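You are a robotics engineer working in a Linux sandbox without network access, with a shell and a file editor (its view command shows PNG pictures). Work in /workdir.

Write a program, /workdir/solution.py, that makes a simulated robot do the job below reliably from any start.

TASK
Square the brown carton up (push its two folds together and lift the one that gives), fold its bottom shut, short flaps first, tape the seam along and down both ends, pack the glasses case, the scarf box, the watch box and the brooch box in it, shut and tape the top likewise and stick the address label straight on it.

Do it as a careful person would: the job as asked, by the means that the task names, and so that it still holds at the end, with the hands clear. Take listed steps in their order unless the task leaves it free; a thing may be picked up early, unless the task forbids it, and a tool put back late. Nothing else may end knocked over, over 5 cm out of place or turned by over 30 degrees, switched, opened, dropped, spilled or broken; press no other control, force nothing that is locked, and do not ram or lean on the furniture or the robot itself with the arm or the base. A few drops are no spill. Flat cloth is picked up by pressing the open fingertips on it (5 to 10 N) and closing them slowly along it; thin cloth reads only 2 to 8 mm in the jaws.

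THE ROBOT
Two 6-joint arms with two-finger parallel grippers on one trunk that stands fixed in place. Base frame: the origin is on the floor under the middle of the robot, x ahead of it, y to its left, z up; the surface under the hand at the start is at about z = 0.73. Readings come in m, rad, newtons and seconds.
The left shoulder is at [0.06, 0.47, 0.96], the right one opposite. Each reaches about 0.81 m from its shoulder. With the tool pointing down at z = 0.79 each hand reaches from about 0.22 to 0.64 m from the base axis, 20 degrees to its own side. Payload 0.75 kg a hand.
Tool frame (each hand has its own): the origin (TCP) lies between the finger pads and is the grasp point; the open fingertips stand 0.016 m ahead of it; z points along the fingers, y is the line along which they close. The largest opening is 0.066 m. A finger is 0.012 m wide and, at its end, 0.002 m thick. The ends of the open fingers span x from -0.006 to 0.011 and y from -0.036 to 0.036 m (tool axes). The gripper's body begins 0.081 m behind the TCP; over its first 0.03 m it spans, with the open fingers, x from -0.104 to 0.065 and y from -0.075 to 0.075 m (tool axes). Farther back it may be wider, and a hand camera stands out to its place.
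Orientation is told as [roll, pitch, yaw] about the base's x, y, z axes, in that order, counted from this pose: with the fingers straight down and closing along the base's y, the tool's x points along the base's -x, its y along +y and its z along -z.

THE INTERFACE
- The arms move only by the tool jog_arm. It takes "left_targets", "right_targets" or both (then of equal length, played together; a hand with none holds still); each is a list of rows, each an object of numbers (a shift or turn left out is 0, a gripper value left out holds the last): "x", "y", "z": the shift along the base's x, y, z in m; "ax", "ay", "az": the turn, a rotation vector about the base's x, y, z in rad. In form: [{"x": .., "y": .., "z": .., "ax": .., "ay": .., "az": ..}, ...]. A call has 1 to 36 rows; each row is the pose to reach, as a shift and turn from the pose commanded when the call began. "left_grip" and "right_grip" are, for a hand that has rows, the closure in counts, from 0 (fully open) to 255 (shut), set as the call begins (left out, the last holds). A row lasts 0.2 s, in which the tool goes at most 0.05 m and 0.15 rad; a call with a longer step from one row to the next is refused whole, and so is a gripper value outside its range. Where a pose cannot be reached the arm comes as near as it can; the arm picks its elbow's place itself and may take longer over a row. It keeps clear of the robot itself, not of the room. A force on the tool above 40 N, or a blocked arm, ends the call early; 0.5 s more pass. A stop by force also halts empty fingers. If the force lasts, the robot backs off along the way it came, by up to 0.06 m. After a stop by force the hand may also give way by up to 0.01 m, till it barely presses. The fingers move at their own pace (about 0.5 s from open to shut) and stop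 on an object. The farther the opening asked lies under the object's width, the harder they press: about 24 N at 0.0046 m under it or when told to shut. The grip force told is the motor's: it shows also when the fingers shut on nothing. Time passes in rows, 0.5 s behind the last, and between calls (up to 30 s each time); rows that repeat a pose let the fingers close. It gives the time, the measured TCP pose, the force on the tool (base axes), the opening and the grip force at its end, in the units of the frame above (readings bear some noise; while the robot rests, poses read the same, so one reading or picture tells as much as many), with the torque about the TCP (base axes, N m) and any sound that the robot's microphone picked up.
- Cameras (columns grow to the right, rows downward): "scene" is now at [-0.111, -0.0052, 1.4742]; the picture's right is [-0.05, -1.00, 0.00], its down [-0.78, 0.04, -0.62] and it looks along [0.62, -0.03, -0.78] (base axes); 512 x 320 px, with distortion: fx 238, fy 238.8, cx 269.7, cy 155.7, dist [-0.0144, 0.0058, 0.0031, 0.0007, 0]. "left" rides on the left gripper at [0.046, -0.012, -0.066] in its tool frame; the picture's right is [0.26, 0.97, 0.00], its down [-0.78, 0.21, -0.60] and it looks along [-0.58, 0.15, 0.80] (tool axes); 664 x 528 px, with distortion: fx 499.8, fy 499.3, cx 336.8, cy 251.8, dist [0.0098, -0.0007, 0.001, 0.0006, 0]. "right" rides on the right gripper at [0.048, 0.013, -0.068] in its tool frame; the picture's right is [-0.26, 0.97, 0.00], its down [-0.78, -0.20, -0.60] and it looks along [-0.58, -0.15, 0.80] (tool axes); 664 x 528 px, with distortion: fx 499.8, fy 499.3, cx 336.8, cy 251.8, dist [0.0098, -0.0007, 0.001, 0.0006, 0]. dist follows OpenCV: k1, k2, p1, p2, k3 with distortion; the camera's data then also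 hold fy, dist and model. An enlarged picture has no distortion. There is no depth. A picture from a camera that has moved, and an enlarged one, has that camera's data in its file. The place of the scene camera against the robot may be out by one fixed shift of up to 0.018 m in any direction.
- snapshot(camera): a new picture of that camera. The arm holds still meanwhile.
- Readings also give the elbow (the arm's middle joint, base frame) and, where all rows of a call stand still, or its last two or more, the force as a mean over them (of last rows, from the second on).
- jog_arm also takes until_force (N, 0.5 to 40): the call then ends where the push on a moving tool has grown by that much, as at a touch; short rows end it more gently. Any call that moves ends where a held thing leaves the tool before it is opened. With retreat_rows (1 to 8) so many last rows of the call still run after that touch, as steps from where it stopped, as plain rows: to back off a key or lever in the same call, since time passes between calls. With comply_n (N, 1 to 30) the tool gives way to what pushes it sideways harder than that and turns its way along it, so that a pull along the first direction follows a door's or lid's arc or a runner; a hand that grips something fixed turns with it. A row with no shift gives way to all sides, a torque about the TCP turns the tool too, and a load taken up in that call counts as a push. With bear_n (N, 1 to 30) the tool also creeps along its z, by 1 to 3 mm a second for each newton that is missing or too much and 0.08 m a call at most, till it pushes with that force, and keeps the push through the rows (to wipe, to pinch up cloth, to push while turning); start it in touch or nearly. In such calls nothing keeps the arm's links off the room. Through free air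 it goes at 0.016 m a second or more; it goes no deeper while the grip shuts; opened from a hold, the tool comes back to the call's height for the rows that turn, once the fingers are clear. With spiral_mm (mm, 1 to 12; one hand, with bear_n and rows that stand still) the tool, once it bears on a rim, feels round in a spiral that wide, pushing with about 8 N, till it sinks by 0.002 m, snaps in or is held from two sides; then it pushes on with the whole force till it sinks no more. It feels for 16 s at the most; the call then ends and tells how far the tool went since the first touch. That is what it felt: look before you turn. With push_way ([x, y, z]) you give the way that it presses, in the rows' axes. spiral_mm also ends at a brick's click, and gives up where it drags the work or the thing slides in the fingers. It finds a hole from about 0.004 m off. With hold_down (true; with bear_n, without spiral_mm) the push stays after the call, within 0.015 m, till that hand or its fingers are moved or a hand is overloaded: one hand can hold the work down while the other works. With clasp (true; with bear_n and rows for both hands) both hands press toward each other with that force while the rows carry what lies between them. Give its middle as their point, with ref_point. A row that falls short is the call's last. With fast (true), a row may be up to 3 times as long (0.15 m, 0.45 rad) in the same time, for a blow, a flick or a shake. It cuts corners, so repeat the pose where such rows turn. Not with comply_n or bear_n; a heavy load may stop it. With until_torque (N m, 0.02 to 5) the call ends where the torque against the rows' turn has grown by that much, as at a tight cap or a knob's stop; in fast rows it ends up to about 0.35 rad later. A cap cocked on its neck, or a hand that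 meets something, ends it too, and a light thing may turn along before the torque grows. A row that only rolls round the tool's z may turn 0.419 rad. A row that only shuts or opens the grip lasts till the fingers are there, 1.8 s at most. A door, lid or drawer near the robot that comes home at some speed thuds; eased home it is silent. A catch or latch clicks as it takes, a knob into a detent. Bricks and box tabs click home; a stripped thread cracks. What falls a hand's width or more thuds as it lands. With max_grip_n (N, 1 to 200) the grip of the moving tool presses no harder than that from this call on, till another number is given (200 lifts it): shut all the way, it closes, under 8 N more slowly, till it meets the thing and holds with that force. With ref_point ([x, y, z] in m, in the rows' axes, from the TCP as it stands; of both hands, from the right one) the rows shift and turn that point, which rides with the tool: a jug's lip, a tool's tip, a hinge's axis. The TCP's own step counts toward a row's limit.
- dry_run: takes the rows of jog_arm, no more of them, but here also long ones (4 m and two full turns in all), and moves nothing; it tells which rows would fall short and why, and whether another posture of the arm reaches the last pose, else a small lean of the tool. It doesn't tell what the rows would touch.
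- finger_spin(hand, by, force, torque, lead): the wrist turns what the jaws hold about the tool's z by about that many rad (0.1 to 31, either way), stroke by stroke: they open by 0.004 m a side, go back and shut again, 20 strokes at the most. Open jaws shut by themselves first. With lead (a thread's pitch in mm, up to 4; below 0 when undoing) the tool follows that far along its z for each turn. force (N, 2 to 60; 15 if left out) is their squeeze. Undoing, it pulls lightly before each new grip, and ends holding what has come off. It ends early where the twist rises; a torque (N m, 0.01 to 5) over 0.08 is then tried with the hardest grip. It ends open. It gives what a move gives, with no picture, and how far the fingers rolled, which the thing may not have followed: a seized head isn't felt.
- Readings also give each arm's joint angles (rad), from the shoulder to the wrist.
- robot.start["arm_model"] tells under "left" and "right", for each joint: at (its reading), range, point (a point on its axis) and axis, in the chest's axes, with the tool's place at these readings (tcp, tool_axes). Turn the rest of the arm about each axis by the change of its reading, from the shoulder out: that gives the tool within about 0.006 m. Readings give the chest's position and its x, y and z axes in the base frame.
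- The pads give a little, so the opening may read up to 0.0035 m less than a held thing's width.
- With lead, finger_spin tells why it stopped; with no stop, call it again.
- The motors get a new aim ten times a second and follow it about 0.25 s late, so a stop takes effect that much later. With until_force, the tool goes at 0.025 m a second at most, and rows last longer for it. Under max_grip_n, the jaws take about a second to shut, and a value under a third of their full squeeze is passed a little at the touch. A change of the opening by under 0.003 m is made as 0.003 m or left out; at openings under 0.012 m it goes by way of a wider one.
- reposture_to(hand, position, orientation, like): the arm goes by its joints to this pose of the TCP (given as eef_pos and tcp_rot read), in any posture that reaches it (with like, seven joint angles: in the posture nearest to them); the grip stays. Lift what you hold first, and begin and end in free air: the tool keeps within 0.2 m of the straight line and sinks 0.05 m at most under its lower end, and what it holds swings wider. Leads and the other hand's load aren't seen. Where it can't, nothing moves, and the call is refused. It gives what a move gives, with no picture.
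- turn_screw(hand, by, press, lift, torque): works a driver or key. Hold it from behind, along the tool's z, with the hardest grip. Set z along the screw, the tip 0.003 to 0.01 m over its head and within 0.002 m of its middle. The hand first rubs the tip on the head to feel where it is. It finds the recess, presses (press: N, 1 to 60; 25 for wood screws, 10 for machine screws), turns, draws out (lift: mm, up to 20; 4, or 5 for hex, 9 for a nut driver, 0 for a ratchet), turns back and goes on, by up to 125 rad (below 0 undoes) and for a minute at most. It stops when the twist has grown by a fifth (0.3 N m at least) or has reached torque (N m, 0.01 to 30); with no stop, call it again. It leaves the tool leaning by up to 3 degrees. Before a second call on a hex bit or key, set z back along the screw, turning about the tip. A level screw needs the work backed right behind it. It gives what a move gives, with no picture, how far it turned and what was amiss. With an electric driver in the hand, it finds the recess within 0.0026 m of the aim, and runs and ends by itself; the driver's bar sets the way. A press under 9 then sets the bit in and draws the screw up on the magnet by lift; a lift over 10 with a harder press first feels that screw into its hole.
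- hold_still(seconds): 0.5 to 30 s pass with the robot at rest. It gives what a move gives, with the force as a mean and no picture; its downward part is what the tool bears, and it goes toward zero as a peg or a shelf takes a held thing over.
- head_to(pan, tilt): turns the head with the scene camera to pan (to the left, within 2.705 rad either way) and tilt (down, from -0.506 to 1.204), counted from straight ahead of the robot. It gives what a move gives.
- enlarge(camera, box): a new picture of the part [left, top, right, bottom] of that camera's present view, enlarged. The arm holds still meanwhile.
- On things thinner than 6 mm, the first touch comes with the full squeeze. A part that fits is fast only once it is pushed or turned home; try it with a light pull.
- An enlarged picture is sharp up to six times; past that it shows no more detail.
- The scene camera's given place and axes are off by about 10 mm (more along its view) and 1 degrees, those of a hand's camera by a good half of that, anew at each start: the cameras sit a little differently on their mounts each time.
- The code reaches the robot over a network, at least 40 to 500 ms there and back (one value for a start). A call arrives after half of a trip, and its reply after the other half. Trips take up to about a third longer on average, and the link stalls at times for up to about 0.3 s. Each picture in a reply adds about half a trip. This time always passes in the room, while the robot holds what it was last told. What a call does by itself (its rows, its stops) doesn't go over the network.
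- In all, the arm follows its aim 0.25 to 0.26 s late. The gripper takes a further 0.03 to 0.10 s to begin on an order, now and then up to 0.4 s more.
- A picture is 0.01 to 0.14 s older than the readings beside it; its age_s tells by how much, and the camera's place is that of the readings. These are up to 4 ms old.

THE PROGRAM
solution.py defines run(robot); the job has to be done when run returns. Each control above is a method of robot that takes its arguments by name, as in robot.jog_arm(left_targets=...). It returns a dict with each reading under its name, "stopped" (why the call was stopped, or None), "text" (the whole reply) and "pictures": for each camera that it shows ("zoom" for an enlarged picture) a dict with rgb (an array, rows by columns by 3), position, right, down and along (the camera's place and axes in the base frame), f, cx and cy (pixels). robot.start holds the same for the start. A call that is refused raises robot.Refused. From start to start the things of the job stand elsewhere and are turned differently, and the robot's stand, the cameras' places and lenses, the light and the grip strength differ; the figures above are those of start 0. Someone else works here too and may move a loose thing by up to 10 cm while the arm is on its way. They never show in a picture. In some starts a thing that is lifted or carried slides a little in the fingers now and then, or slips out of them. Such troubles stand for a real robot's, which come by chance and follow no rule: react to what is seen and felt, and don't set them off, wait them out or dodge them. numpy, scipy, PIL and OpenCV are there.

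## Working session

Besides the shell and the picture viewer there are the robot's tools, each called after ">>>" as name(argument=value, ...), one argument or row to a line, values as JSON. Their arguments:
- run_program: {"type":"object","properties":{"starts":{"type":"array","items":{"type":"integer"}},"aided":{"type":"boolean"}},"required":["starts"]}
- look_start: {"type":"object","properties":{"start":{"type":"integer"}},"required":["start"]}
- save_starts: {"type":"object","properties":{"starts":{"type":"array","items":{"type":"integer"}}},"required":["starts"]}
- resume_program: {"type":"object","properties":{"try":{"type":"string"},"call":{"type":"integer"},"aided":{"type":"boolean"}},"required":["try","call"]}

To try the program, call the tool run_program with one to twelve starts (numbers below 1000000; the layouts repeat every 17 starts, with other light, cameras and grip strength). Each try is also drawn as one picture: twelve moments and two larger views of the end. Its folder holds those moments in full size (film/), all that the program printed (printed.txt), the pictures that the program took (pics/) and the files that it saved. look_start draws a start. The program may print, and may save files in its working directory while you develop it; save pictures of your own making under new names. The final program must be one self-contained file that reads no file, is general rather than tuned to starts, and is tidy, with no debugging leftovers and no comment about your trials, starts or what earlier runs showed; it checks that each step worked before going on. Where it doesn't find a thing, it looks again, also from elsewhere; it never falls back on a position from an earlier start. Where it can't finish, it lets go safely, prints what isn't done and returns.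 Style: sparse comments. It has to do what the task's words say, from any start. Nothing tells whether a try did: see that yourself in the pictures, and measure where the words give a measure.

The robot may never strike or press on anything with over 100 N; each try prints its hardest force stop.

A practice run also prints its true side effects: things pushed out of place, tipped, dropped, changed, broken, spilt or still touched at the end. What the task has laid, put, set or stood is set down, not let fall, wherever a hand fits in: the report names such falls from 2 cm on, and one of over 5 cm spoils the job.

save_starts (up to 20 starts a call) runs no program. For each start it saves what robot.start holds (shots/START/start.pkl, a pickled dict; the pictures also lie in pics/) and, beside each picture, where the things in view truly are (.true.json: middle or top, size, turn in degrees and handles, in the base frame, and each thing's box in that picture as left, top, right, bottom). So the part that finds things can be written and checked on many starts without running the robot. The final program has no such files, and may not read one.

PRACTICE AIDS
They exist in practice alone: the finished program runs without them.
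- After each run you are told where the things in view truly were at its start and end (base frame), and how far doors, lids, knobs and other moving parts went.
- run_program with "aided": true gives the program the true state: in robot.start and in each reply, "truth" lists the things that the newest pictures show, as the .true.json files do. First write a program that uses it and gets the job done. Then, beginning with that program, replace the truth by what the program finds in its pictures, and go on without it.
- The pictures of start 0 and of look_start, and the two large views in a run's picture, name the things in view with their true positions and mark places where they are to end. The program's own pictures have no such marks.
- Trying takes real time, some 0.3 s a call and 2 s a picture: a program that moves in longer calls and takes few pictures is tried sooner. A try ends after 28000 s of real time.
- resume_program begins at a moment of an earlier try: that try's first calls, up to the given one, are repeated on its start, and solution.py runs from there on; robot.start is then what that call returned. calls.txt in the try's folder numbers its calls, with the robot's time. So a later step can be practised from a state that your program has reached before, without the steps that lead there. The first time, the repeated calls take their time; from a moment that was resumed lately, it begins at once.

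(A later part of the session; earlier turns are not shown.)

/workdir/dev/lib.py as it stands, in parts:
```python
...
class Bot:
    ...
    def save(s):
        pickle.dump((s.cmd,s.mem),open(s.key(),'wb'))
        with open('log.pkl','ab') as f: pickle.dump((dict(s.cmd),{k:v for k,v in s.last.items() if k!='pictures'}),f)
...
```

```bash
cd /workdir
for s in 3 6; do echo "=== $s"; awk '/MARK splay/{f=1} /MARK pack/{f=0} f' runs/091_start$s/log.txt | cut -c1-170 | head -48; done
```

```text
=== 3
MARK splay cpu 1 call 269 t=535.4
relay watch box left [180.   0.] [0.367 0.06  0.73 ] 0.0
   hover [-1.9 -0.1] 2.0 [1.   0.39]
touch [275] l p=[0.362 0.056 0.765] e=[-0 -1 -1] er=[ 0 -0 0] F=[ 0 -0 2] w=0.0658
lifted [278] l p=[0.361 0.057 0.831] e=[-1 1 -5] er=[1 0 0] F=[ 0 -0 -4] w=0.0537
      watch [0.366, 0.056, 0.819] -88.0 tilt 1
pack watch box [ 0. 20.]
   hover [-18.    0.3] -2.1 [1.   0.78]
   [292] miss scarf box #1 [0.899 0.893]
   [293] miss scarf box #2 [0.899 0.893]
pack watch box [ 0. 20.]
   hover [-11.8   0.1] 0.5 [1.   0.78]
   [304] miss scarf box #1 [0.896 0.894]
   [305] miss scarf box #2 [0.896 0.894]
pack watch box [ 0. 20.]
   hover [-11.7   0.1] 0.6 [1.   0.81]
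   [316] miss scarf box #1 [0.898 0.89 ]
   [317] miss scarf box #2 [0.898 0.89 ]
pack watch box [ 0. 20.]
   hover [-11.1   0.2] 0.4 [1.   0.82]
   [328] miss scarf box #1 [0.901 0.897]
   [329] miss scarf box #2 [0.901 0.897]
pack watch box [ 0. 20.]
   hover [-11.7  -0.1] 0.8 [1.  0.8]
   [340] miss scarf box #1 [0.897 0.89 ]
   [341] miss scarf box #2 [0.897 0.89 ]
pack watch box [ 0. 20.]
   hover [-11.2   0.1] 0.8 [1.  0.8]
   [352] miss scarf box #1 [0.899 0.901]
   [353] miss scarf box #2 [0.899 0.901]
pack watch box [ 0. 20.]
   hover [-11.3  -0.1] 0.3 [1.  0.7]
   [364] miss scarf box #1 [0.899 0.898]
   [365] miss scarf box #2 [0.899 0.898]
pack watch box [ 0. 20.]
   hover [-11.9  -0.2] 0.5 [1.   0.81]
   [376] miss scarf box #1 [0.897 0.89 ]
   [377] miss scarf box #2 [0.897 0.89 ]
pack watch box [ 0. 20.]
   hover [-12.1  -0.1] 0.6 [1.  0.8]
   [388] miss scarf box #1 [0.899 0.894]
   [389] miss scarf box #2 [0.899 0.894]
pack watch box [ 0. 20.]
   hover [-11.    0.1] 0.3 [1.   0.77]
   [400] miss scarf box #1 [0.898 0.894]
   [401] miss scarf box #2 [0.898 0.894]
pack watch box [ 0. 20.]
   hover [-11.3   0.1] 0.8 [1.   0.81]
=== 6
MARK splay cpu 1 call 244 t=518.1
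relay watch box left [0. 0.] [0.375 0.06  0.73 ] 0.0
   hover [-0.5 -0. ] 0.3 [1.  0.4]
touch [250] l p=[0.371 0.058 0.762] e=[-3 1 -4] er=[ 1 0 -0] F=[-0 2 2] w=0.0661
lifted [253] l p=[0.372 0.06 0.83 ] e=[-2 3 -6] er=[ 1 0 -0] F=[ 0 -0 -4] w=0.0539
      watch [0.365, 0.058, 0.819] -88.0 tilt 0
pack watch box [ 0. 20.]
   hover [-6.2 -9.3] -1.6 [0.57 0.85]
   [270] miss scarf box #1 [0.981 0.904]
   [271] miss scarf box #2 [0.981 0.904]
relay watch box left [0. 0.] [0.375 0.06  0.73 ] 0.0
   hover [-2.2  1.1] 0.9 [1.   0.43]
touch [283] l p=[0.343 0.146 0.768] e=[ 1 -0 2] er=[-0 -0 0] F=[ 1 -0 2] w=0.0658
lifted [286] l p=[0.342 0.147 0.834] e=[-1 0 -2] er=[0 0 0] F=[ 0 0 -5] w=0.0536
      watch [0.338, 0.145, 0.819] -1.0 tilt 1
pack watch box [ 0. 20.]
   hover [-2.1  1.1] 1.6 [1.  0.8]
touch [305] r p=[0.375 0.058 0.765] e=[-0 -0 -1] er=[-0 0 -0] F=[-3 -6 2] w=0.0658
lifted [308] r p=[0.376 0.059 0.835] e=[ 0 -0 -0] er=[-0 0 -0] F=[ 1 2 -4] w=0.0539
      watch [0.371, 0.054, 0.82] -1.0 tilt 0
   fit [ 0.412 -0.21 ] -2 [  0. -52.   0. -51.] [0.948 0.518]
in [319] r p=[ 0.48 -0.243 0.785] e=[2 0 3] er=[ 0 -0 -0] F=[-1 1 1] w=0.0539
      watch [0.474, -0.251, 0.767] -3.0 tilt 12
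out: c=[ 0.401 -0.21   0.782] long=[ 1.   -0.05  0.  ] up=[-0.  0.  1.] wall 91 B 90 ? 90 ? T 0 -0 -50 -49
[322] r p=[ 0.45 -0.217 0.983] e=[-0 1 5] er=[ 0 -0 0] F=[-0 0 -3] w=0.0626
relay glasses case left [0. 0.] [0.375 0.06  0.73 ] 0.0
   hover [1.9 0.5] -0.5 [1.   0.36]
touch [333] l p=[0.457 0.106 0.765] e=[-1 -1 3] er=[-0 -0 0] F=[ 0 -1 2] w=0.0658
lifted [336] l p=[0.456 0.107 0.831] e=[-2 -0 -1] er=[ 0 0 -0] F=[ 1 -0 -4] w=0.0497
      glass [0.451, 0.105, 0.816] -90.0 tilt 0
pack glasses case [ 0. 20.]
   hover [-1.5  0.9] -0.3 [1.   0.33]
touch [351] r p=[0.366 0.059 0.757] e=[-1 -3 -4] er=[-1 0 -0] F=[-4 -7 2] w=0.0658
   [353]>> stopped in row 5 (right hand): the held thing left the tool; the commanded pose is now the measured one
     F [1.4, 0.4, -0.4] [1.6, 4.0, 0.1] qL [-0.084, -0.318, 0.0, 2.033, -0.061, 1.435, -0.124] qR [1.166, 1.016, 0.0, 0.726, -0.394, 1.311, -1.862]
FAILED in pack stopped in row 5 (right hand): the held thing left the tool; the commanded pose is now the measured one ['pack:241', 'pack_next:216', 'carry:174', 'take:12
failed: c=[ 0.401 -0.211  0.782] long=[ 1.   -0.05  0.  ] up=[-0. -0.  1.] wall 91 B 90 90 ? 90 T 0 -0 ? -49
```

```bash
cd /workdir && tail -5 runs/091_start6/calls.txt | tr '\n' ';'; python - <<'E'
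from PIL import Image
import glob
fs=sorted(glob.glob('runs/091_start6/pics/*.png'))[-3:]
a=sorted(glob.glob('runs/091_start3/pics/*.png')); k=[i for i,f in enumerate(a) if 'right' in f][-1]; fs+=a[k-6:k-4]+[a[k]]
print(fs)
W=Image.new('RGB',(1680,800))
for i,f in enumerate(fs):
    im=Image.open(f).convert('RGB'); im.thumbnail((560,400)); W.paste(im,(i%3*560,i//3*400))
W.save('v/a.png')
E
```

```text
350 736.0 s jog_arm;351 736.4 s enlarge;352 740.2 s jog_arm;353 742.6 s jog_arm;354 743.0 s enlarge;['runs/091_start6/pics/393_right.png', 'runs/091_start6/pics/396_zoom.png', 'runs/091_start6/pics/399_zoom.png', 'runs/091_start3/pics/548_zoom.png', 'runs/091_start3/pics/549_zoom.png', 'runs/091_start3/pics/558_right.png']
```

View /workdir/v/a.png

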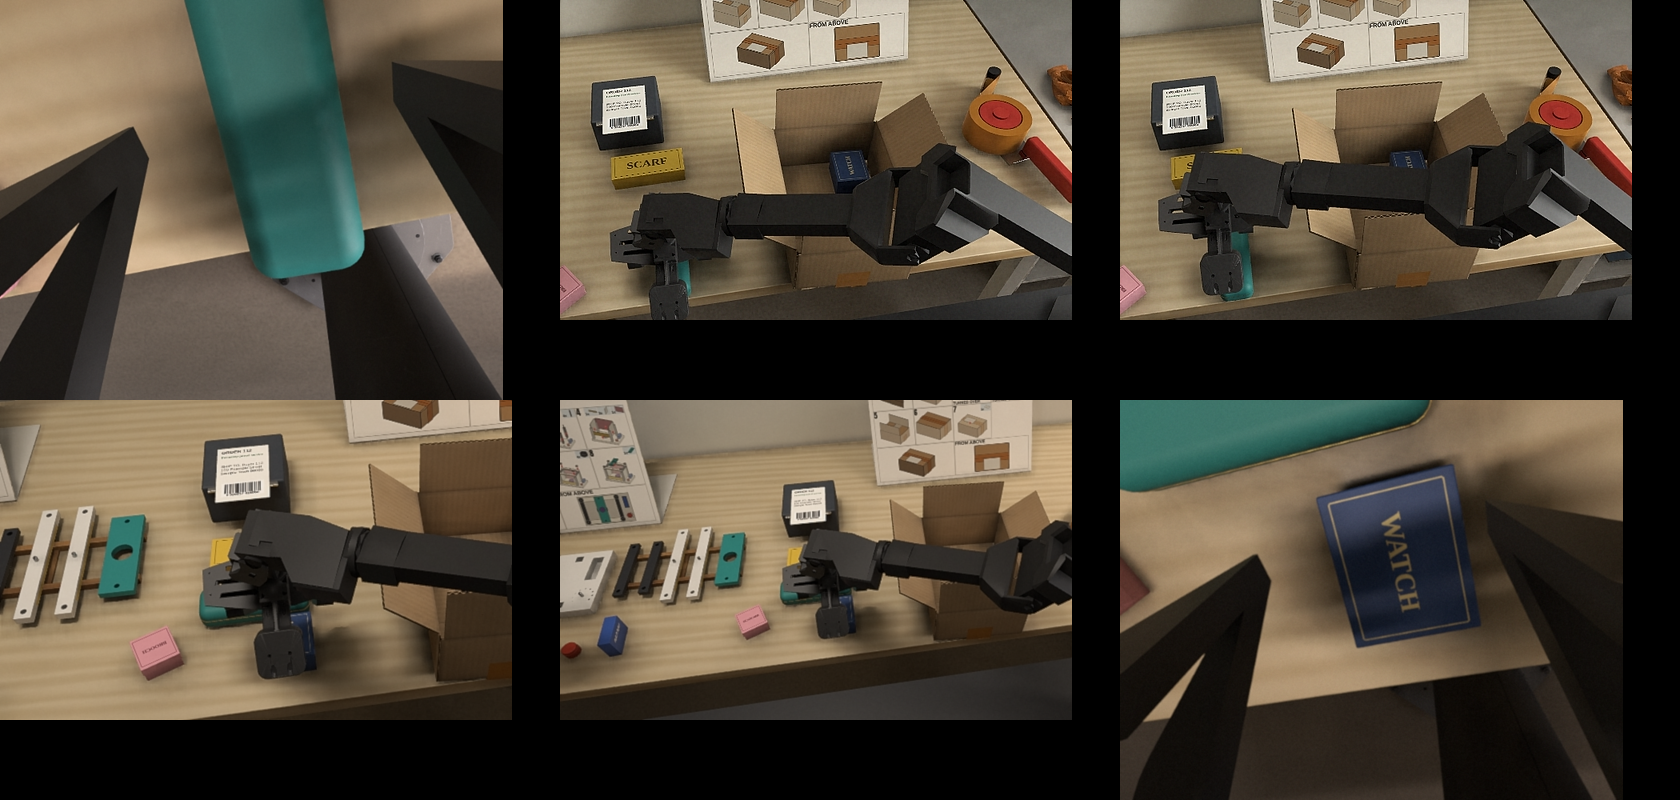

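```bash
cd /workdir && cat dev/vis.py; ls runs/091_start3/pics/*.png | xargs -n1 basename | awk '$0>="305" && $0<="350"' | tr '\n' ' '; grep MARK runs/091_start3/log.txt
```

```text
import sys; sys.path.insert(0,'/workdir/dev')
from env import *
import env
def data(k): return pickle.load(open(f'/workdir/data/{k}.pkl','rb'))
def sheet(ims,cols,w,path='/workdir/v/a.png'):
    ims=[cv2.resize(i,(w,int(i.shape[0]*w/i.shape[1])),interpolation=cv2.INTER_AREA) for i in ims]
    ims=[i if i.ndim==3 else np.dstack([i]*3) for i in ims]
    h=max(i.shape[0] for i in ims); out=np.zeros((h*-(-len(ims)//cols),w*cols,3),np.uint8)
    for n,i in enumerate(ims): out[n//cols*h:n//cols*h+i.shape[0],n%cols*w:n%cols*w+w]=i
    cv2.imwrite(path,out[...,::-1])
import json
def saved(run,mark=0):
    """rig as saved at the n-th mark of a run (following resumes is up to the caller)"""
    d=sorted(glob.glob(f'/workdir/runs/{run}*'))[0]; L=[l for l in open((glob.glob(d+'/**/log.txt',recursive=True)+[d+'/printed.txt'])[0]) if l.startswith('MARK')][mark]; t=float(L.split('t=')[1])
    k=int(d.split('start')[1])
    f=sorted(glob.glob(f'/workdir/state/{t}_*.pkl'),key=os.path.getmtime)[-1]
    r=Rig.__new__(Rig); r.__dict__.update(pickle.load(open(f,'rb'))[0]); return r
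def pic(rig,run,name):
    d=sorted(glob.glob(f'/workdir/runs/{run}*'))[0]; j=json.load(open(f'{d}/pics/{name}.json')); j['rgb']=cv2.imread(f'{d}/pics/{name}.png')[...,::-1]
    if 'position' not in j: print(j.keys())
    c=name.split('_')[1]; return rig.corrected('scene' if c=='zoom' else c,j)
def overlay(view,found,parts):
    im=view.rgb.copy(); cv2.drawContours(im,cv2.findContours(outline(view,parts),cv2.RETR_LIST,cv2.CHAIN_APPROX_NONE)[0],-1,(0,255,0),1)
    e=np.dstack([np.uint8(127+127*found)]*3); cv2.drawContours(e,cv2.findContours(outline(view,parts),cv2.RETR_LIST,cv2.CHAIN_APPROX_NONE)[0],-1,(0,255,0),1); return [im,e]
305_zoom.png 310_zoom.png 312_zoom.png 314_left.png 317_zoom.png 320_zoom.png 330_zoom.png 333_right.png 334_zoom.png 335_zoom.png 336_zoom.png 339_zoom.png 340_zoom.png 341_zoom.png 343_zoom.png 346_right.png 347_zoom.png 348_zoom.png 349_zoom.png MARK take_stock cpu 12 call 47 t=95.3
MARK square_up cpu 2 call 86 t=176.6
MARK stand cpu 1 call 104 t=206.4
MARK bottom_shorts cpu 2 call 130 t=262.9
MARK longs cpu 1 call 144 t=292.8
MARK gun cpu 0 call 156 t=316.2
MARK tape cpu 4 call 239 t=468.7
MARK turn_up cpu 1 call 256 t=500.5
MARK splay cpu 1 call 269 t=535.4
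```

```bash
cd /workdir; wc -l src/*.py; cat src/10_geometry.py src/20_rig.py
```

```text
   215 src/10_geometry.py
   322 src/20_rig.py
   133 src/30_calibration.py
   125 src/40_seeing.py
   325 src/45_things.py
   408 src/50_carton.py
   262 src/60_tape.py
   242 src/70_pack.py
    81 src/80_label.py
    59 src/90_job.py
  2172 total
"""Squares, folds, tapes, packs and labels a carton with two arms."""
import contextlib
import itertools

import cv2
import numpy as np
from scipy.optimize import least_squares
from scipy.spatial.transform import Rotation

HANDS = ("left", "right")
SIDE = {"left": 1, "right": -1}
TABLE = 0.73
FULL = 0.066
X, Y, Z = np.eye(3)
DOWN = np.diag([-1.0, 1.0, -1.0])
rad = np.radians


class Failed(Exception):
    """A step did not work and trying again has not helped."""


def vec(*a):
    return np.array(a[0] if len(a) == 1 else a, float)


def norm(v):
    return float(np.linalg.norm(v))


def unit(v):
    return vec(v) / norm(v)


def wrap(a, period=2 * np.pi):
    return (a + period / 2) % period - period / 2


def heading(a):
    return vec(np.cos(a), np.sin(a), 0)


def bearing(v):
    return float(np.arctan2(v[1], v[0]))


def turn(v):
    return Rotation.from_rotvec(v).as_matrix()


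def rotvec(R):
    return Rotation.from_matrix(R).as_rotvec()


def spin(axis, a):
    """Rotation matrices about base axis 0, 1 or 2."""
    a = np.asarray(a, float)
    R = np.zeros(a.shape + (3, 3))
    i, j = (axis + 1) % 3, (axis + 2) % 3
    R[..., axis, axis] = 1
    R[..., i, i] = R[..., j, j] = np.cos(a)
    R[..., j, i] = np.sin(a)
    R[..., i, j] = -np.sin(a)
    return R


def rx(a):
    return spin(0, a)


def ry(a):
    return spin(1, a)


def rz(a):
    return spin(2, a)


def facing(z, x):
    """Tool axes with the fingers along z and the tool's x as near x as can be."""
    z = unit(z)
    x = unit(x - z * (x @ z))
    return np.c_[x, np.cross(z, x), z]


def slanted(way, degrees):
    """Downward, leaning by so many degrees toward a level way."""
    return unit(way) * np.sin(rad(degrees)) - Z * np.cos(rad(degrees))


def tip_at(point, R):
    return point - 0.016 * R[:, 2], R


def between(a, b, t):
    return a[0] + (b[0] - a[0]) * t, turn(rotvec(b[1] @ a[1].T) * t) @ a[1]


# Arm kinematics

LOWER = vec(-3.0, -1.8, 0.035, -2.92, 0.15, -2.92)
UPPER = vec(3.0, 1.2217, 3.106, 2.92, 2.199, 2.92)
STIFFNESS = vec(62, 220, 200, 20, 40, 15)
SAG = vec(0, 0.035, 0.03, 0.07, 0.035, 0)
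FRICTION = vec(2.4, 0, 4.4, 3.3, 4.3, 3) / 1000
LOAD_FRICTION = vec(0, 0.027, 0.0086, 0, 0, 0)
UPPER_ARM = vec(0.0595, 0, 0.3)


def shoulder(hand):
    return vec(0.06, 0.47 * SIDE[hand], 0.96)


def chain(hand, q):
    """TCP, tool axes, elbow and wrist for one or many sets of joint angles."""
    q, s = np.asarray(q), -SIDE[hand]
    R = rz(s * q[..., 0]) @ ry(q[..., 1])
    elbow = shoulder(hand) + R @ UPPER_ARM
    R = R @ ry(q[..., 2])
    wrist = elbow + 0.3 * R[..., 2]
    R = R @ rz(s * q[..., 3]) @ ry(q[..., 4]) @ rz(s * q[..., 5])
    return wrist + 0.2 * R[..., 2], R, elbow, wrist


def forward(hand, q):
    return chain(hand, q)[:2]


def inverse(hand, p, R):
    """Joint angles for a pose; the arm is stretched toward one that is too far."""
    w = p - 0.2 * R[:, 2] - shoulder(hand)
    link, kink = norm(UPPER_ARM), np.arctan2(UPPER_ARM[0], UPPER_ARM[2])
    bend = np.arccos(np.clip((w @ w - link ** 2 - 0.09) / (0.6 * link), -1, 1))
    lean = np.arctan2(norm(w[:2]), w[2]) - np.arctan2(0.3 * np.sin(bend), link + 0.3 * np.cos(bend))
    M = (rz(bearing(w)) @ ry(lean + bend)).T @ R
    s = -SIDE[hand]
    return vec(s * bearing(w), lean - kink, bend + kink, s * np.arctan2(M[1, 2], M[0, 2]),
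               np.arccos(np.clip(M[2, 2], -1, 1)), s * np.arctan2(M[2, 1], -M[2, 0]))


def slack(hand, pose):
    """How far, in rad, the nearest joint is from its end or the arm from being stretched."""
    q = inverse(hand, *pose)
    return min((q - LOWER).min(), (UPPER - q).min(), (q[2] - 0.33) / 2)


def levers(hand, q, local):
    """How a point on the tool moves with each joint."""
    p, R = forward(hand, q + np.eye(7, 6) * 1e-5)
    points = p + R @ local
    return (points[:6] - points[6]) / 1e-5


def pressing(hand, pose, force, point):
    """The pose to command so that the soft arm, held at this pose, exerts this force at a point."""
    q = inverse(hand, *pose)
    return forward(hand, q + levers(hand, q, pose[1].T @ (point - pose[0])) @ force / STIFFNESS)


# Clearance: the arm is a set of balls, the room a set of upright boxes

HAND_BALLS = vec([(0, s * y, z, r) for s in (-1, 1) for y, z, r in
                  ((0.028, 0.006, 0.012), (0.034, -0.02, 0.018), (0.04, -0.05, 0.026), (0.05, -0.1, 0.03))]
                 + [(0, 0, -0.1, 0.035), (-0.05, 0, -0.1, 0.03), (-0.08, 0, -0.1, 0.028),
                    (0.046, 0, -0.072, 0.024), (0, 0, -0.15, 0.042), (0, 0, -0.2, 0.042)])


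def balls(hand, q, load=()):
    p, R, elbow, wrist = chain(hand, np.atleast_2d(q))
    local = np.vstack([HAND_BALLS, *load])
    t = np.linspace(0, 0.85, 6)[:, None]
    centres = np.concatenate([p[:, None] + np.einsum("nij,kj->nki", R, local[:, :3]),
                              elbow[:, None] + t * (wrist - elbow)[:, None]], 1)
    return centres, np.r_[local[:, 3], np.full(len(t), 0.04)]


def block(centre, yaw, half_x, half_y, top):
    return vec(centre[0], centre[1], yaw, half_x, half_y, top)


def gap_to_blocks(centres, radii, blocks):
    b = vec(blocks)
    d = centres[..., None, :2] - b[:, :2]
    c, s = np.cos(b[:, 2]), np.sin(b[:, 2])
    out = np.stack([abs(d[..., 0] * c + d[..., 1] * s) - b[:, 3], abs(d[..., 1] * c - d[..., 0] * s) - b[:, 4],
                    centres[..., None, 2] - b[:, 5]])
    gap = np.linalg.norm(np.maximum(out, 0), axis=0) + np.minimum(out.max(0), 0)
    return (gap.min(-1) - radii).min(-1)


def hand_points(opening):
    """The hand in finer detail than its balls."""
    fingers = [(x, s * (opening / 2 + 0.001 + min(0.46 * d, 0.026)), 0.016 - d, 0.001) for d in (0, 0.012, 0.025, 0.04, 0.055, 0.065)
               for x in (-0.41 * d, 0.004, 0.009 + 0.2 * d + 0.007 * (d > 0.06)) for s in (-1, 1)]
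    body = [(x, y, -0.082, 0.01) for x in (-0.012, 0.012) for y in np.linspace(-0.066, 0.066, 5)]
    return np.vstack([fingers, body, (0.054, 0, -0.085, 0.02), (-0.05, 0, -0.11, 0.025), (-0.085, 0, -0.105, 0.024), HAND_BALLS[-2:]])


def clearance(hand, pose, blocks, points=hand_points(FULL)):
    centres, radii = balls(hand, inverse(hand, *pose))
    centres = np.vstack([pose[0] + points[:, :3] @ pose[1].T, centres[0, len(HAND_BALLS):]])
    return gap_to_blocks(centres, np.r_[points[:, 3], radii[len(HAND_BALLS):]], blocks)


def gap_between(a, b):
    d = np.linalg.norm(a[0][:, :, None] - b[0][:, None], axis=-1) - a[1][:, None] - b[1]
    return d.min((1, 2))


def joint_line(points, step):
    out = [points[0][None]]
        n = int(abs(b - a).max() / step) + 1
        out.append(a + (b - a) * np.arange(1, n + 1)[:, None] / n)
    return np.vstack(out)


# Cameras

class View:
    """A picture with the place and axes (right, down, along) of its camera."""

    shares, weight = None, 1.0

    def __init__(self, picture):
        self.rgb = np.ascontiguousarray(picture["rgb"], np.uint8)
        self.place = vec(picture["position"])
        u, _, v = np.linalg.svd(np.c_[picture["right"], picture["down"], picture["along"]])
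        self.axes = u @ v
        self.focal = vec(picture["f"], picture.get("fy", picture["f"]))
        self.middle = vec(picture["cx"], picture["cy"])
        self.dist = vec(picture.get("dist", np.zeros(5)))

    def pixel(self, points):
        d = (np.asarray(points, float) - self.place) @ self.axes
        x, y = np.moveaxis(np.clip(d[..., :2] / np.maximum(d[..., 2:], 1e-3), -2, 2), -1, 0)
        k1, k2, p1, p2, k3 = self.dist
        r = x * x + y * y
        g = 1 + k1 * r + k2 * r ** 2 + k3 * r ** 3
        bent = [x * g + 2 * p1 * x * y + p2 * (r + 2 * x * x), y * g + 2 * p2 * x * y + p1 * (r + 2 * y * y)]
        return np.stack(bent, -1) * self.focal + self.middle

    def sees(self, points, margin=2):
        uv = self.pixel(points)
        return ((uv > margin) & (uv < vec(self.rgb.shape[1::-1]) - 1 - margin)).all(-1)

    def sample(self, grid, image=None):
        uv = self.pixel(grid).astype(np.float32)
        return cv2.remap(self.rgb if image is None else image, uv[..., 0], uv[..., 1], cv2.INTER_LINEAR)


def plane(origin, down, right, rows, cols):
    return origin + np.arange(rows)[:, None, None] * down + np.arange(cols)[:, None] * right


# Motion

ROOM = {"table": block((0, 0), 0, 3, 3, TABLE), "platform": block((-0.81, 0), 0, 1, 1, 0.85),
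        "mast": block((-1, 0), 0, 1, 0.25, 2),
        "left base": block((0.06, 0.47), 0, 0.06, 0.06, 0.98), "right base": block((0.06, -0.47), 0, 0.06, 0.06, 0.98)}
PARK = {"left": (vec(0.32, 0.5, 1.02), DOWN), "right": (vec(0.3, -0.64, 1.02), DOWN)}


class Rig:
    """Moves the arms in true coordinates and takes pictures with corrected cameras."""

    def __init__(self, robot):
        self.robot, self.now = robot, robot.start
        self.offset = {h: np.zeros(6) for h in HANDS}
        self.askew = {c: np.zeros(6) for c in HANDS + ("scene",)}
        self.sent = {h: self.reading(h) for h in HANDS}
        self.aim = dict(self.sent)
        self.trim = {h: np.zeros(6) for h in HANDS}
        self.drift = {h: np.zeros(6) for h in HANDS}
        self.weight = {h: (0.0, np.zeros(3)) for h in HANDS}
        self.unsure = set(HANDS)
        self.load = {h: () for h in HANDS}
        self.blocks = dict(ROOM, unseen=block((0, 0), 0, 3, 3, 0.82), back=block((1.66, 0), 0, 1, 3, 0.98))
        self.mount, self.overview, self.table_tint, self.things = {}, None, {}, {}
        self.rise, self.edge, self.rips, self.gun = np.zeros(3), 0.2, 0, None
        for h in HANDS:
            view, (p, R) = View(robot.start["pictures"][h]), self.reading(h)
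            self.mount[h] = R.T @ (view.place - p), R.T @ view.axes

    def reading(self, hand):
        return vec(self.now[hand + "_eef_pos"]), Rotation.from_euler("xyz", self.now[hand + "_tcp_rot"]).as_matrix() @ DOWN

    def joints(self, hand):
        return np.delete(vec(self.now[hand + "_joint angles"]), 2) + self.offset[hand]

    def pose(self, hand):
        p, R = forward(hand, self.joints(hand))
        return p + self.rise, R

    def tip(self, hand):
        p, R = self.pose(hand)
        return p + 0.016 * R[:, 2]

    def width(self, hand):
        return self.now[hand + "_gripper_width"]

    def allowance(self, hand, q):
        """What the joints must be told beyond their aim, for their offsets, sag and friction."""
        lift = levers(hand, q, vec(-0.02, 0, -0.1))[:, 2]
        newtons, point = self.weight[hand]
        return (SAG * lift + newtons * levers(hand, q, point)[:, 2] / STIFFNESS + self.trim[hand] - self.offset[hand]
                + (FRICTION + LOAD_FRICTION * abs(lift)) * self.drift[hand])

    def adopt(self, hand):
        """Takes the read pose as the commanded one."""
        self.sent[hand], self.aim[hand] = self.reading(hand), self.pose(hand)
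        self.trim[hand], self.drift[hand] = np.zeros(6), np.zeros(6)

    def follow(self, ways, speed=0.03, swing=0.12, rest=0, grips=None, **options):
        """Leads the hands through equally long lists of poses. Tells why they stopped early, if they did."""
        def split(starts, ends, length, angle):
            n = 1 + int(max(max(norm(b[0] - a[0]) / length, norm(rotvec(b[1] @ a[1].T)) / angle) for a, b in zip(starts, ends)))
            return [[between(a, b, (i + 1) / n) for a, b in zip(starts, ends)] for i in range(n)]

        def told(hand, pose):
            q = inverse(hand, *pose)
            if slack(hand, pose) < -0.1:
                raise Failed(f"the {hand} hand cannot reach {pose[0].round(2)}")
            self.drift[hand] = np.clip(self.drift[hand] + (q - inverse(hand, *self.aim[hand])) / 0.003, -1, 1)
            self.aim[hand] = pose
            p, R = forward(hand, q + self.allowance(hand, q))
            return p - self.rise, R

        steps = [[self.sent[h] for h in ways]]
        for poses in zip(*ways.values()):
            for step in split([self.aim[h] for h in ways], poses, speed, swing):
                steps += split(steps[-1], [told(h, pose) for h, pose in zip(ways, step)], 0.0495, 0.149)
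        rows = dict(zip(ways, map(list, zip(*steps))))
        rows = {h: r[1:] + r[-1:] * rest for h, r in rows.items()}
        for h, opening in (grips or {}).items():
            options[h + "_grip"] = int(round(255 * (1 - np.clip(opening / 0.066, 0, 1))))
        while any(rows.values()):
            n = min(next((i for i, (_, R) in enumerate(r) if i == 36 or norm(rotvec(R @ self.sent[h][1].T)) > 2.8), len(r))
                    for h, r in rows.items())
            for h, r in rows.items():
                p0, R0 = self.sent[h]
                options[h + "_targets"] = [dict(zip(("x", "y", "z", "ax", "ay", "az"), np.r_[p - p0, rotvec(R @ R0.T)].tolist()))
                                           for p, R in r[:n]]
            self.now = self.robot.jog_arm(**options)
            self.rips += sum(line.count("rip") for line in self.now["text"].splitlines() if line.startswith("heard"))
            why = self.now["stopped"] or ("out of reach" if "out of reach" in self.now["text"] else None)
            if why:
                for h in ways:
                    self.adopt(h)
                    self.unsure.add(h)
                if "until_force" not in options:
                    raise Failed(why)
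                return why
            for h, r in rows.items():
                self.sent[h], rows[h] = r[n - 1], r[n:]
        return None

    def lead(self, steps, **options):
        return self.follow({h: [step[h] for step in steps] for h in HANDS}, **options)

    def line(self, hand, *poses, grip=None, **options):
        return self.follow({hand: poses}, grips=None if grip is None else {hand: grip}, **options)

    def shift(self, hand, by, **options):
        return self.line(hand, (self.aim[hand][0] + by, self.aim[hand][1]), **options)

    def grip(self, hand, opening, rest=3, **options):
        self.line(hand, self.aim[hand], grip=opening, rest=rest, **options)
        return self.width(hand)

    def settle(self, *hands, within=0.002):
        """Takes out what is left between the aimed and the reached pose."""
        for _ in range(3):
            off = [h for h in hands if norm(self.aim[h][0] - self.pose(h)[0]) > within
                   or norm(rotvec(self.aim[h][1] @ self.pose(h)[1].T)) > 12 * within]
            if not off:
                return
            for h in off:
                miss = inverse(h, *self.aim[h]) - inverse(h, *self.pose(h))
                self.trim[h] = np.clip(self.trim[h] + miss, -0.05, 0.05)
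                self.drift[h] = np.clip(self.drift[h] + miss / 0.003, -1, 1)
            self.follow({h: [self.aim[h]] for h in off}, rest=1)

    def resync(self, hand):
        """After a stop the commanded pose is not known exactly, so it is set anew."""
        told = self.reading(hand)
        try:
            self.now = self.robot.reposture_to(hand=hand, position=told[0].tolist(), orientation=list(self.now[hand + "_tcp_rot"]),
                                               like=list(self.now[hand + "_joint angles"]))
        except self.robot.Refused:
            return
        self.adopt(hand)
        self.sent[hand] = told
        self.unsure.discard(hand)

    def route(self, hand, goal, beside):
        other = HANDS[1 - HANDS.index(hand)]
        still = balls(other, beside, self.load[other])
        start = inverse(hand, *self.aim[hand])

        def gaps(q):
            moving = balls(hand, q, self.load[hand])
            return np.minimum(gap_to_blocks(*moving, list(self.blocks.values())), gap_between(moving, still))

        ends, rng = gaps(vec(start, goal)) - 0.004, np.random.default_rng(0)
        if gap_between(balls(hand, goal, self.load[hand]), still)[0] < -0.01:
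            return None
        up = vec(0, -0.25, 0, 0, 0, 0)
        tries = [[start + up * a, goal + up * b] for a, b in ((0, 0), (0, 1), (1, 0), (1, 1), (2, 1), (1, 2), (2, 2))]
        for spread in np.linspace(0.1, 0.9, 500):
            tries.append([start + (goal - start) * t + up + rng.normal(0, spread, 6) for t in (0.25, 0.75)])
        for vias in tries:
            q = joint_line([start, *[v if norm(v - e) == 0 else np.clip(v, LOWER + 0.12, UPPER - 0.12)
                                     for v, e in zip(vias, (start, goal))], goal], 0.035)
            need = np.minimum(np.minimum(ends[0] + 0.08 * abs(q - start).max(1), ends[1] + 0.08 * abs(q - goal).max(1)), 0.02)
            if q[:, 2].min() > min(0.33, start[2], goal[2]) - 0.01 and (gaps(q) > need).all():
                return q
        return None

    def travel(self, goals, pace=1.0, grips=None, **options):
        """Brings hands to poses through free air, by their joints."""
        for h in self.unsure & set(goals):
            self.resync(h)
        for order in (list(goals), list(goals)[::-1])[:len(goals)]:
            at, routes = {h: inverse(h, *self.aim[h]) for h in HANDS}, {}
            for h in order:
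                at[h] = inverse(h, *goals[h])
                routes[h] = self.route(h, at[h], at[HANDS[1 - HANDS.index(h)]])
                self.trim[h] = np.zeros(6)
            if all(q is not None for q in routes.values()):
                break
        else:
            raise Failed("no free way for the " + " and ".join(goals) + " arm")
        n, timed = 1, {}
        for h, q in routes.items():
            p, R = forward(h, q)
            cost = np.max([np.linalg.norm(np.diff(p, axis=0), axis=1) / 0.04, abs(np.diff(q, axis=0)).max(1) / 0.17,
                           Rotation.from_matrix(R[1:] @ R[:-1].transpose(0, 2, 1)).magnitude() / 0.13], 0)
            timed[h] = np.r_[0, np.cumsum(cost + 1e-9)] / pace
            n = max(n, int(timed[h][-1]) + 1)
        rows = {h: np.c_[tuple(np.interp(np.linspace(0, t[-1], n + 1)[1:], t, c) for c in routes[h].T)] for h, t in timed.items()}
        together = len(rows) == 1 or gap_between(*[balls(h, rows[h], self.load[h]) for h in HANDS]).min() > 0.02
        for group in [list(rows)] if together else [[h] for h in rows]:
            why = self.follow({h: list(zip(*forward(h, rows[h]))) for h in group}, speed=0.05, swing=0.15, rest=1,
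                              grips={h: g for h, g in (grips or {}).items() if h in group}, **options)
            if why:
                return why
        return None

    def go(self, hand, pose, grip=None, **options):
        return self.travel({hand: pose}, grips=None if grip is None else {hand: grip}, **options)

    def park(self, *hands):
        away = {h: PARK[h] for h in hands if norm(self.aim[h][0] - PARK[h][0]) > 0.03}
        if away:
            self.travel(away)

    def withdraw(self, *hands):
        """Eases off, lets go and backs the hands away along their fingers and upward, as far as they easily can."""
        for h in hands:
            self.resync(h)
            self.load[h], self.weight[h] = (), (0.0, np.zeros(3))
        for h in hands:
            p, R = self.aim[h]
            away = max(((p - R[:, 2] * back + Z * up, R) for back, up in ((0.04, 0.05), (0.07, 0), (0, 0.06), (0.03, 0))),
                       key=lambda pose: min(slack(h, pose), 0.02))
            with contextlib.suppress(Failed):
                self.grip(h, min(self.width(h) + 0.012, FULL), max_grip_n=200)
                self.line(h, away, speed=0.015)
        self.park(*hands)

    def others(self, *names):
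        return [b for name, b in self.blocks.items() if name not in names]

    def camera(self, name, given, offset=None, askew=None):
        """Where a camera truly is. Given is its told place and axes or, on a hand, the arm's read joints."""
        e = self.askew[name] if askew is None else askew
        if name == "scene":
            return given[0] + e[:3] + self.rise, turn(e[3:]) @ given[1]
        p, R = forward(name, given + (self.offset[name] if offset is None else offset))
        return p + R @ (self.mount[name][0] + e[:3]) + self.rise, R @ turn(e[3:]) @ self.mount[name][1]

    def corrected(self, name, picture):
        view = View(picture)
        view.name, view.given = name, (view.place, view.axes)
        if name != "scene":
            R = view.axes @ self.mount[name][1].T
            view.given = inverse(name, view.place - R @ self.mount[name][0], R)
        view.place, view.axes = self.camera(name, view.given)
        return view

    def look(self, name):
        return self.corrected(name, self.robot.snapshot(camera=name)["pictures"][name])

    def zoom(self, point, times):
        """An enlarged picture of the scene camera round a point."""
        if self.overview is None:
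            self.overview = self.look("scene")
        size = vec(self.overview.rgb.shape[1::-1])
        half = size / times / 2
        uv = np.clip(self.overview.pixel(point), half, size - 1 - half)
        reply = self.robot.enlarge(camera="scene", box=[int(v) for v in np.r_[uv - half, uv + half]])
        return self.corrected("scene", reply["pictures"]["zoom"])

    def glances(self, point, times, free=()):
        """Ever wider pictures of a place, then with the free hands out of the way, then from these hands."""
        yield self.zoom(point, times)
        yield self.zoom(point, times * 0.65)
        if free:
            self.park(*free)
            yield self.zoom(point, times * 0.8)
            yield self.zoom(point, 1.8)
        for hand in free:
            view = self.peer(hand, point, [point + vec(dx, SIDE[hand] * dy, up) for dx, dy, up in
                                           ((0, 0.15, 0.33), (-0.1, 0.25, 0.3), (-0.15, 0, 0.3))])
            self.park(hand)
            if view:
                yield view

    def search(self, what, spot, point, times, free=()):
        for view in self.glances(point, times, free):
            found = spot(view)
            if found:
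                return found
        raise Failed(f"the {what} is not seen as it should be")

    def peer(self, hand, target, places):
        """A picture of a point from the first of these camera places that the hand can take."""
        for place in places:
            poses = [(place - R @ self.mount[hand][0], R) for R in (facing(target - place, heading(a) + 0.01 * Z) @ self.mount[hand][1].T
                                                                    for a in np.linspace(0, 2 * np.pi, 24, endpoint=False))]
            poses.sort(key=lambda pose: abs(inverse(hand, *pose)[5]) * 0.05 - min(slack(hand, pose), 0.25))
            for pose in poses[:12]:
                if slack(hand, pose) > 0.05 and gap_to_blocks(*balls(hand, inverse(hand, *pose)), list(self.blocks.values()))[0] > 0.02:
                    self.go(hand, pose)
                    return self.look(hand)
        return None
```

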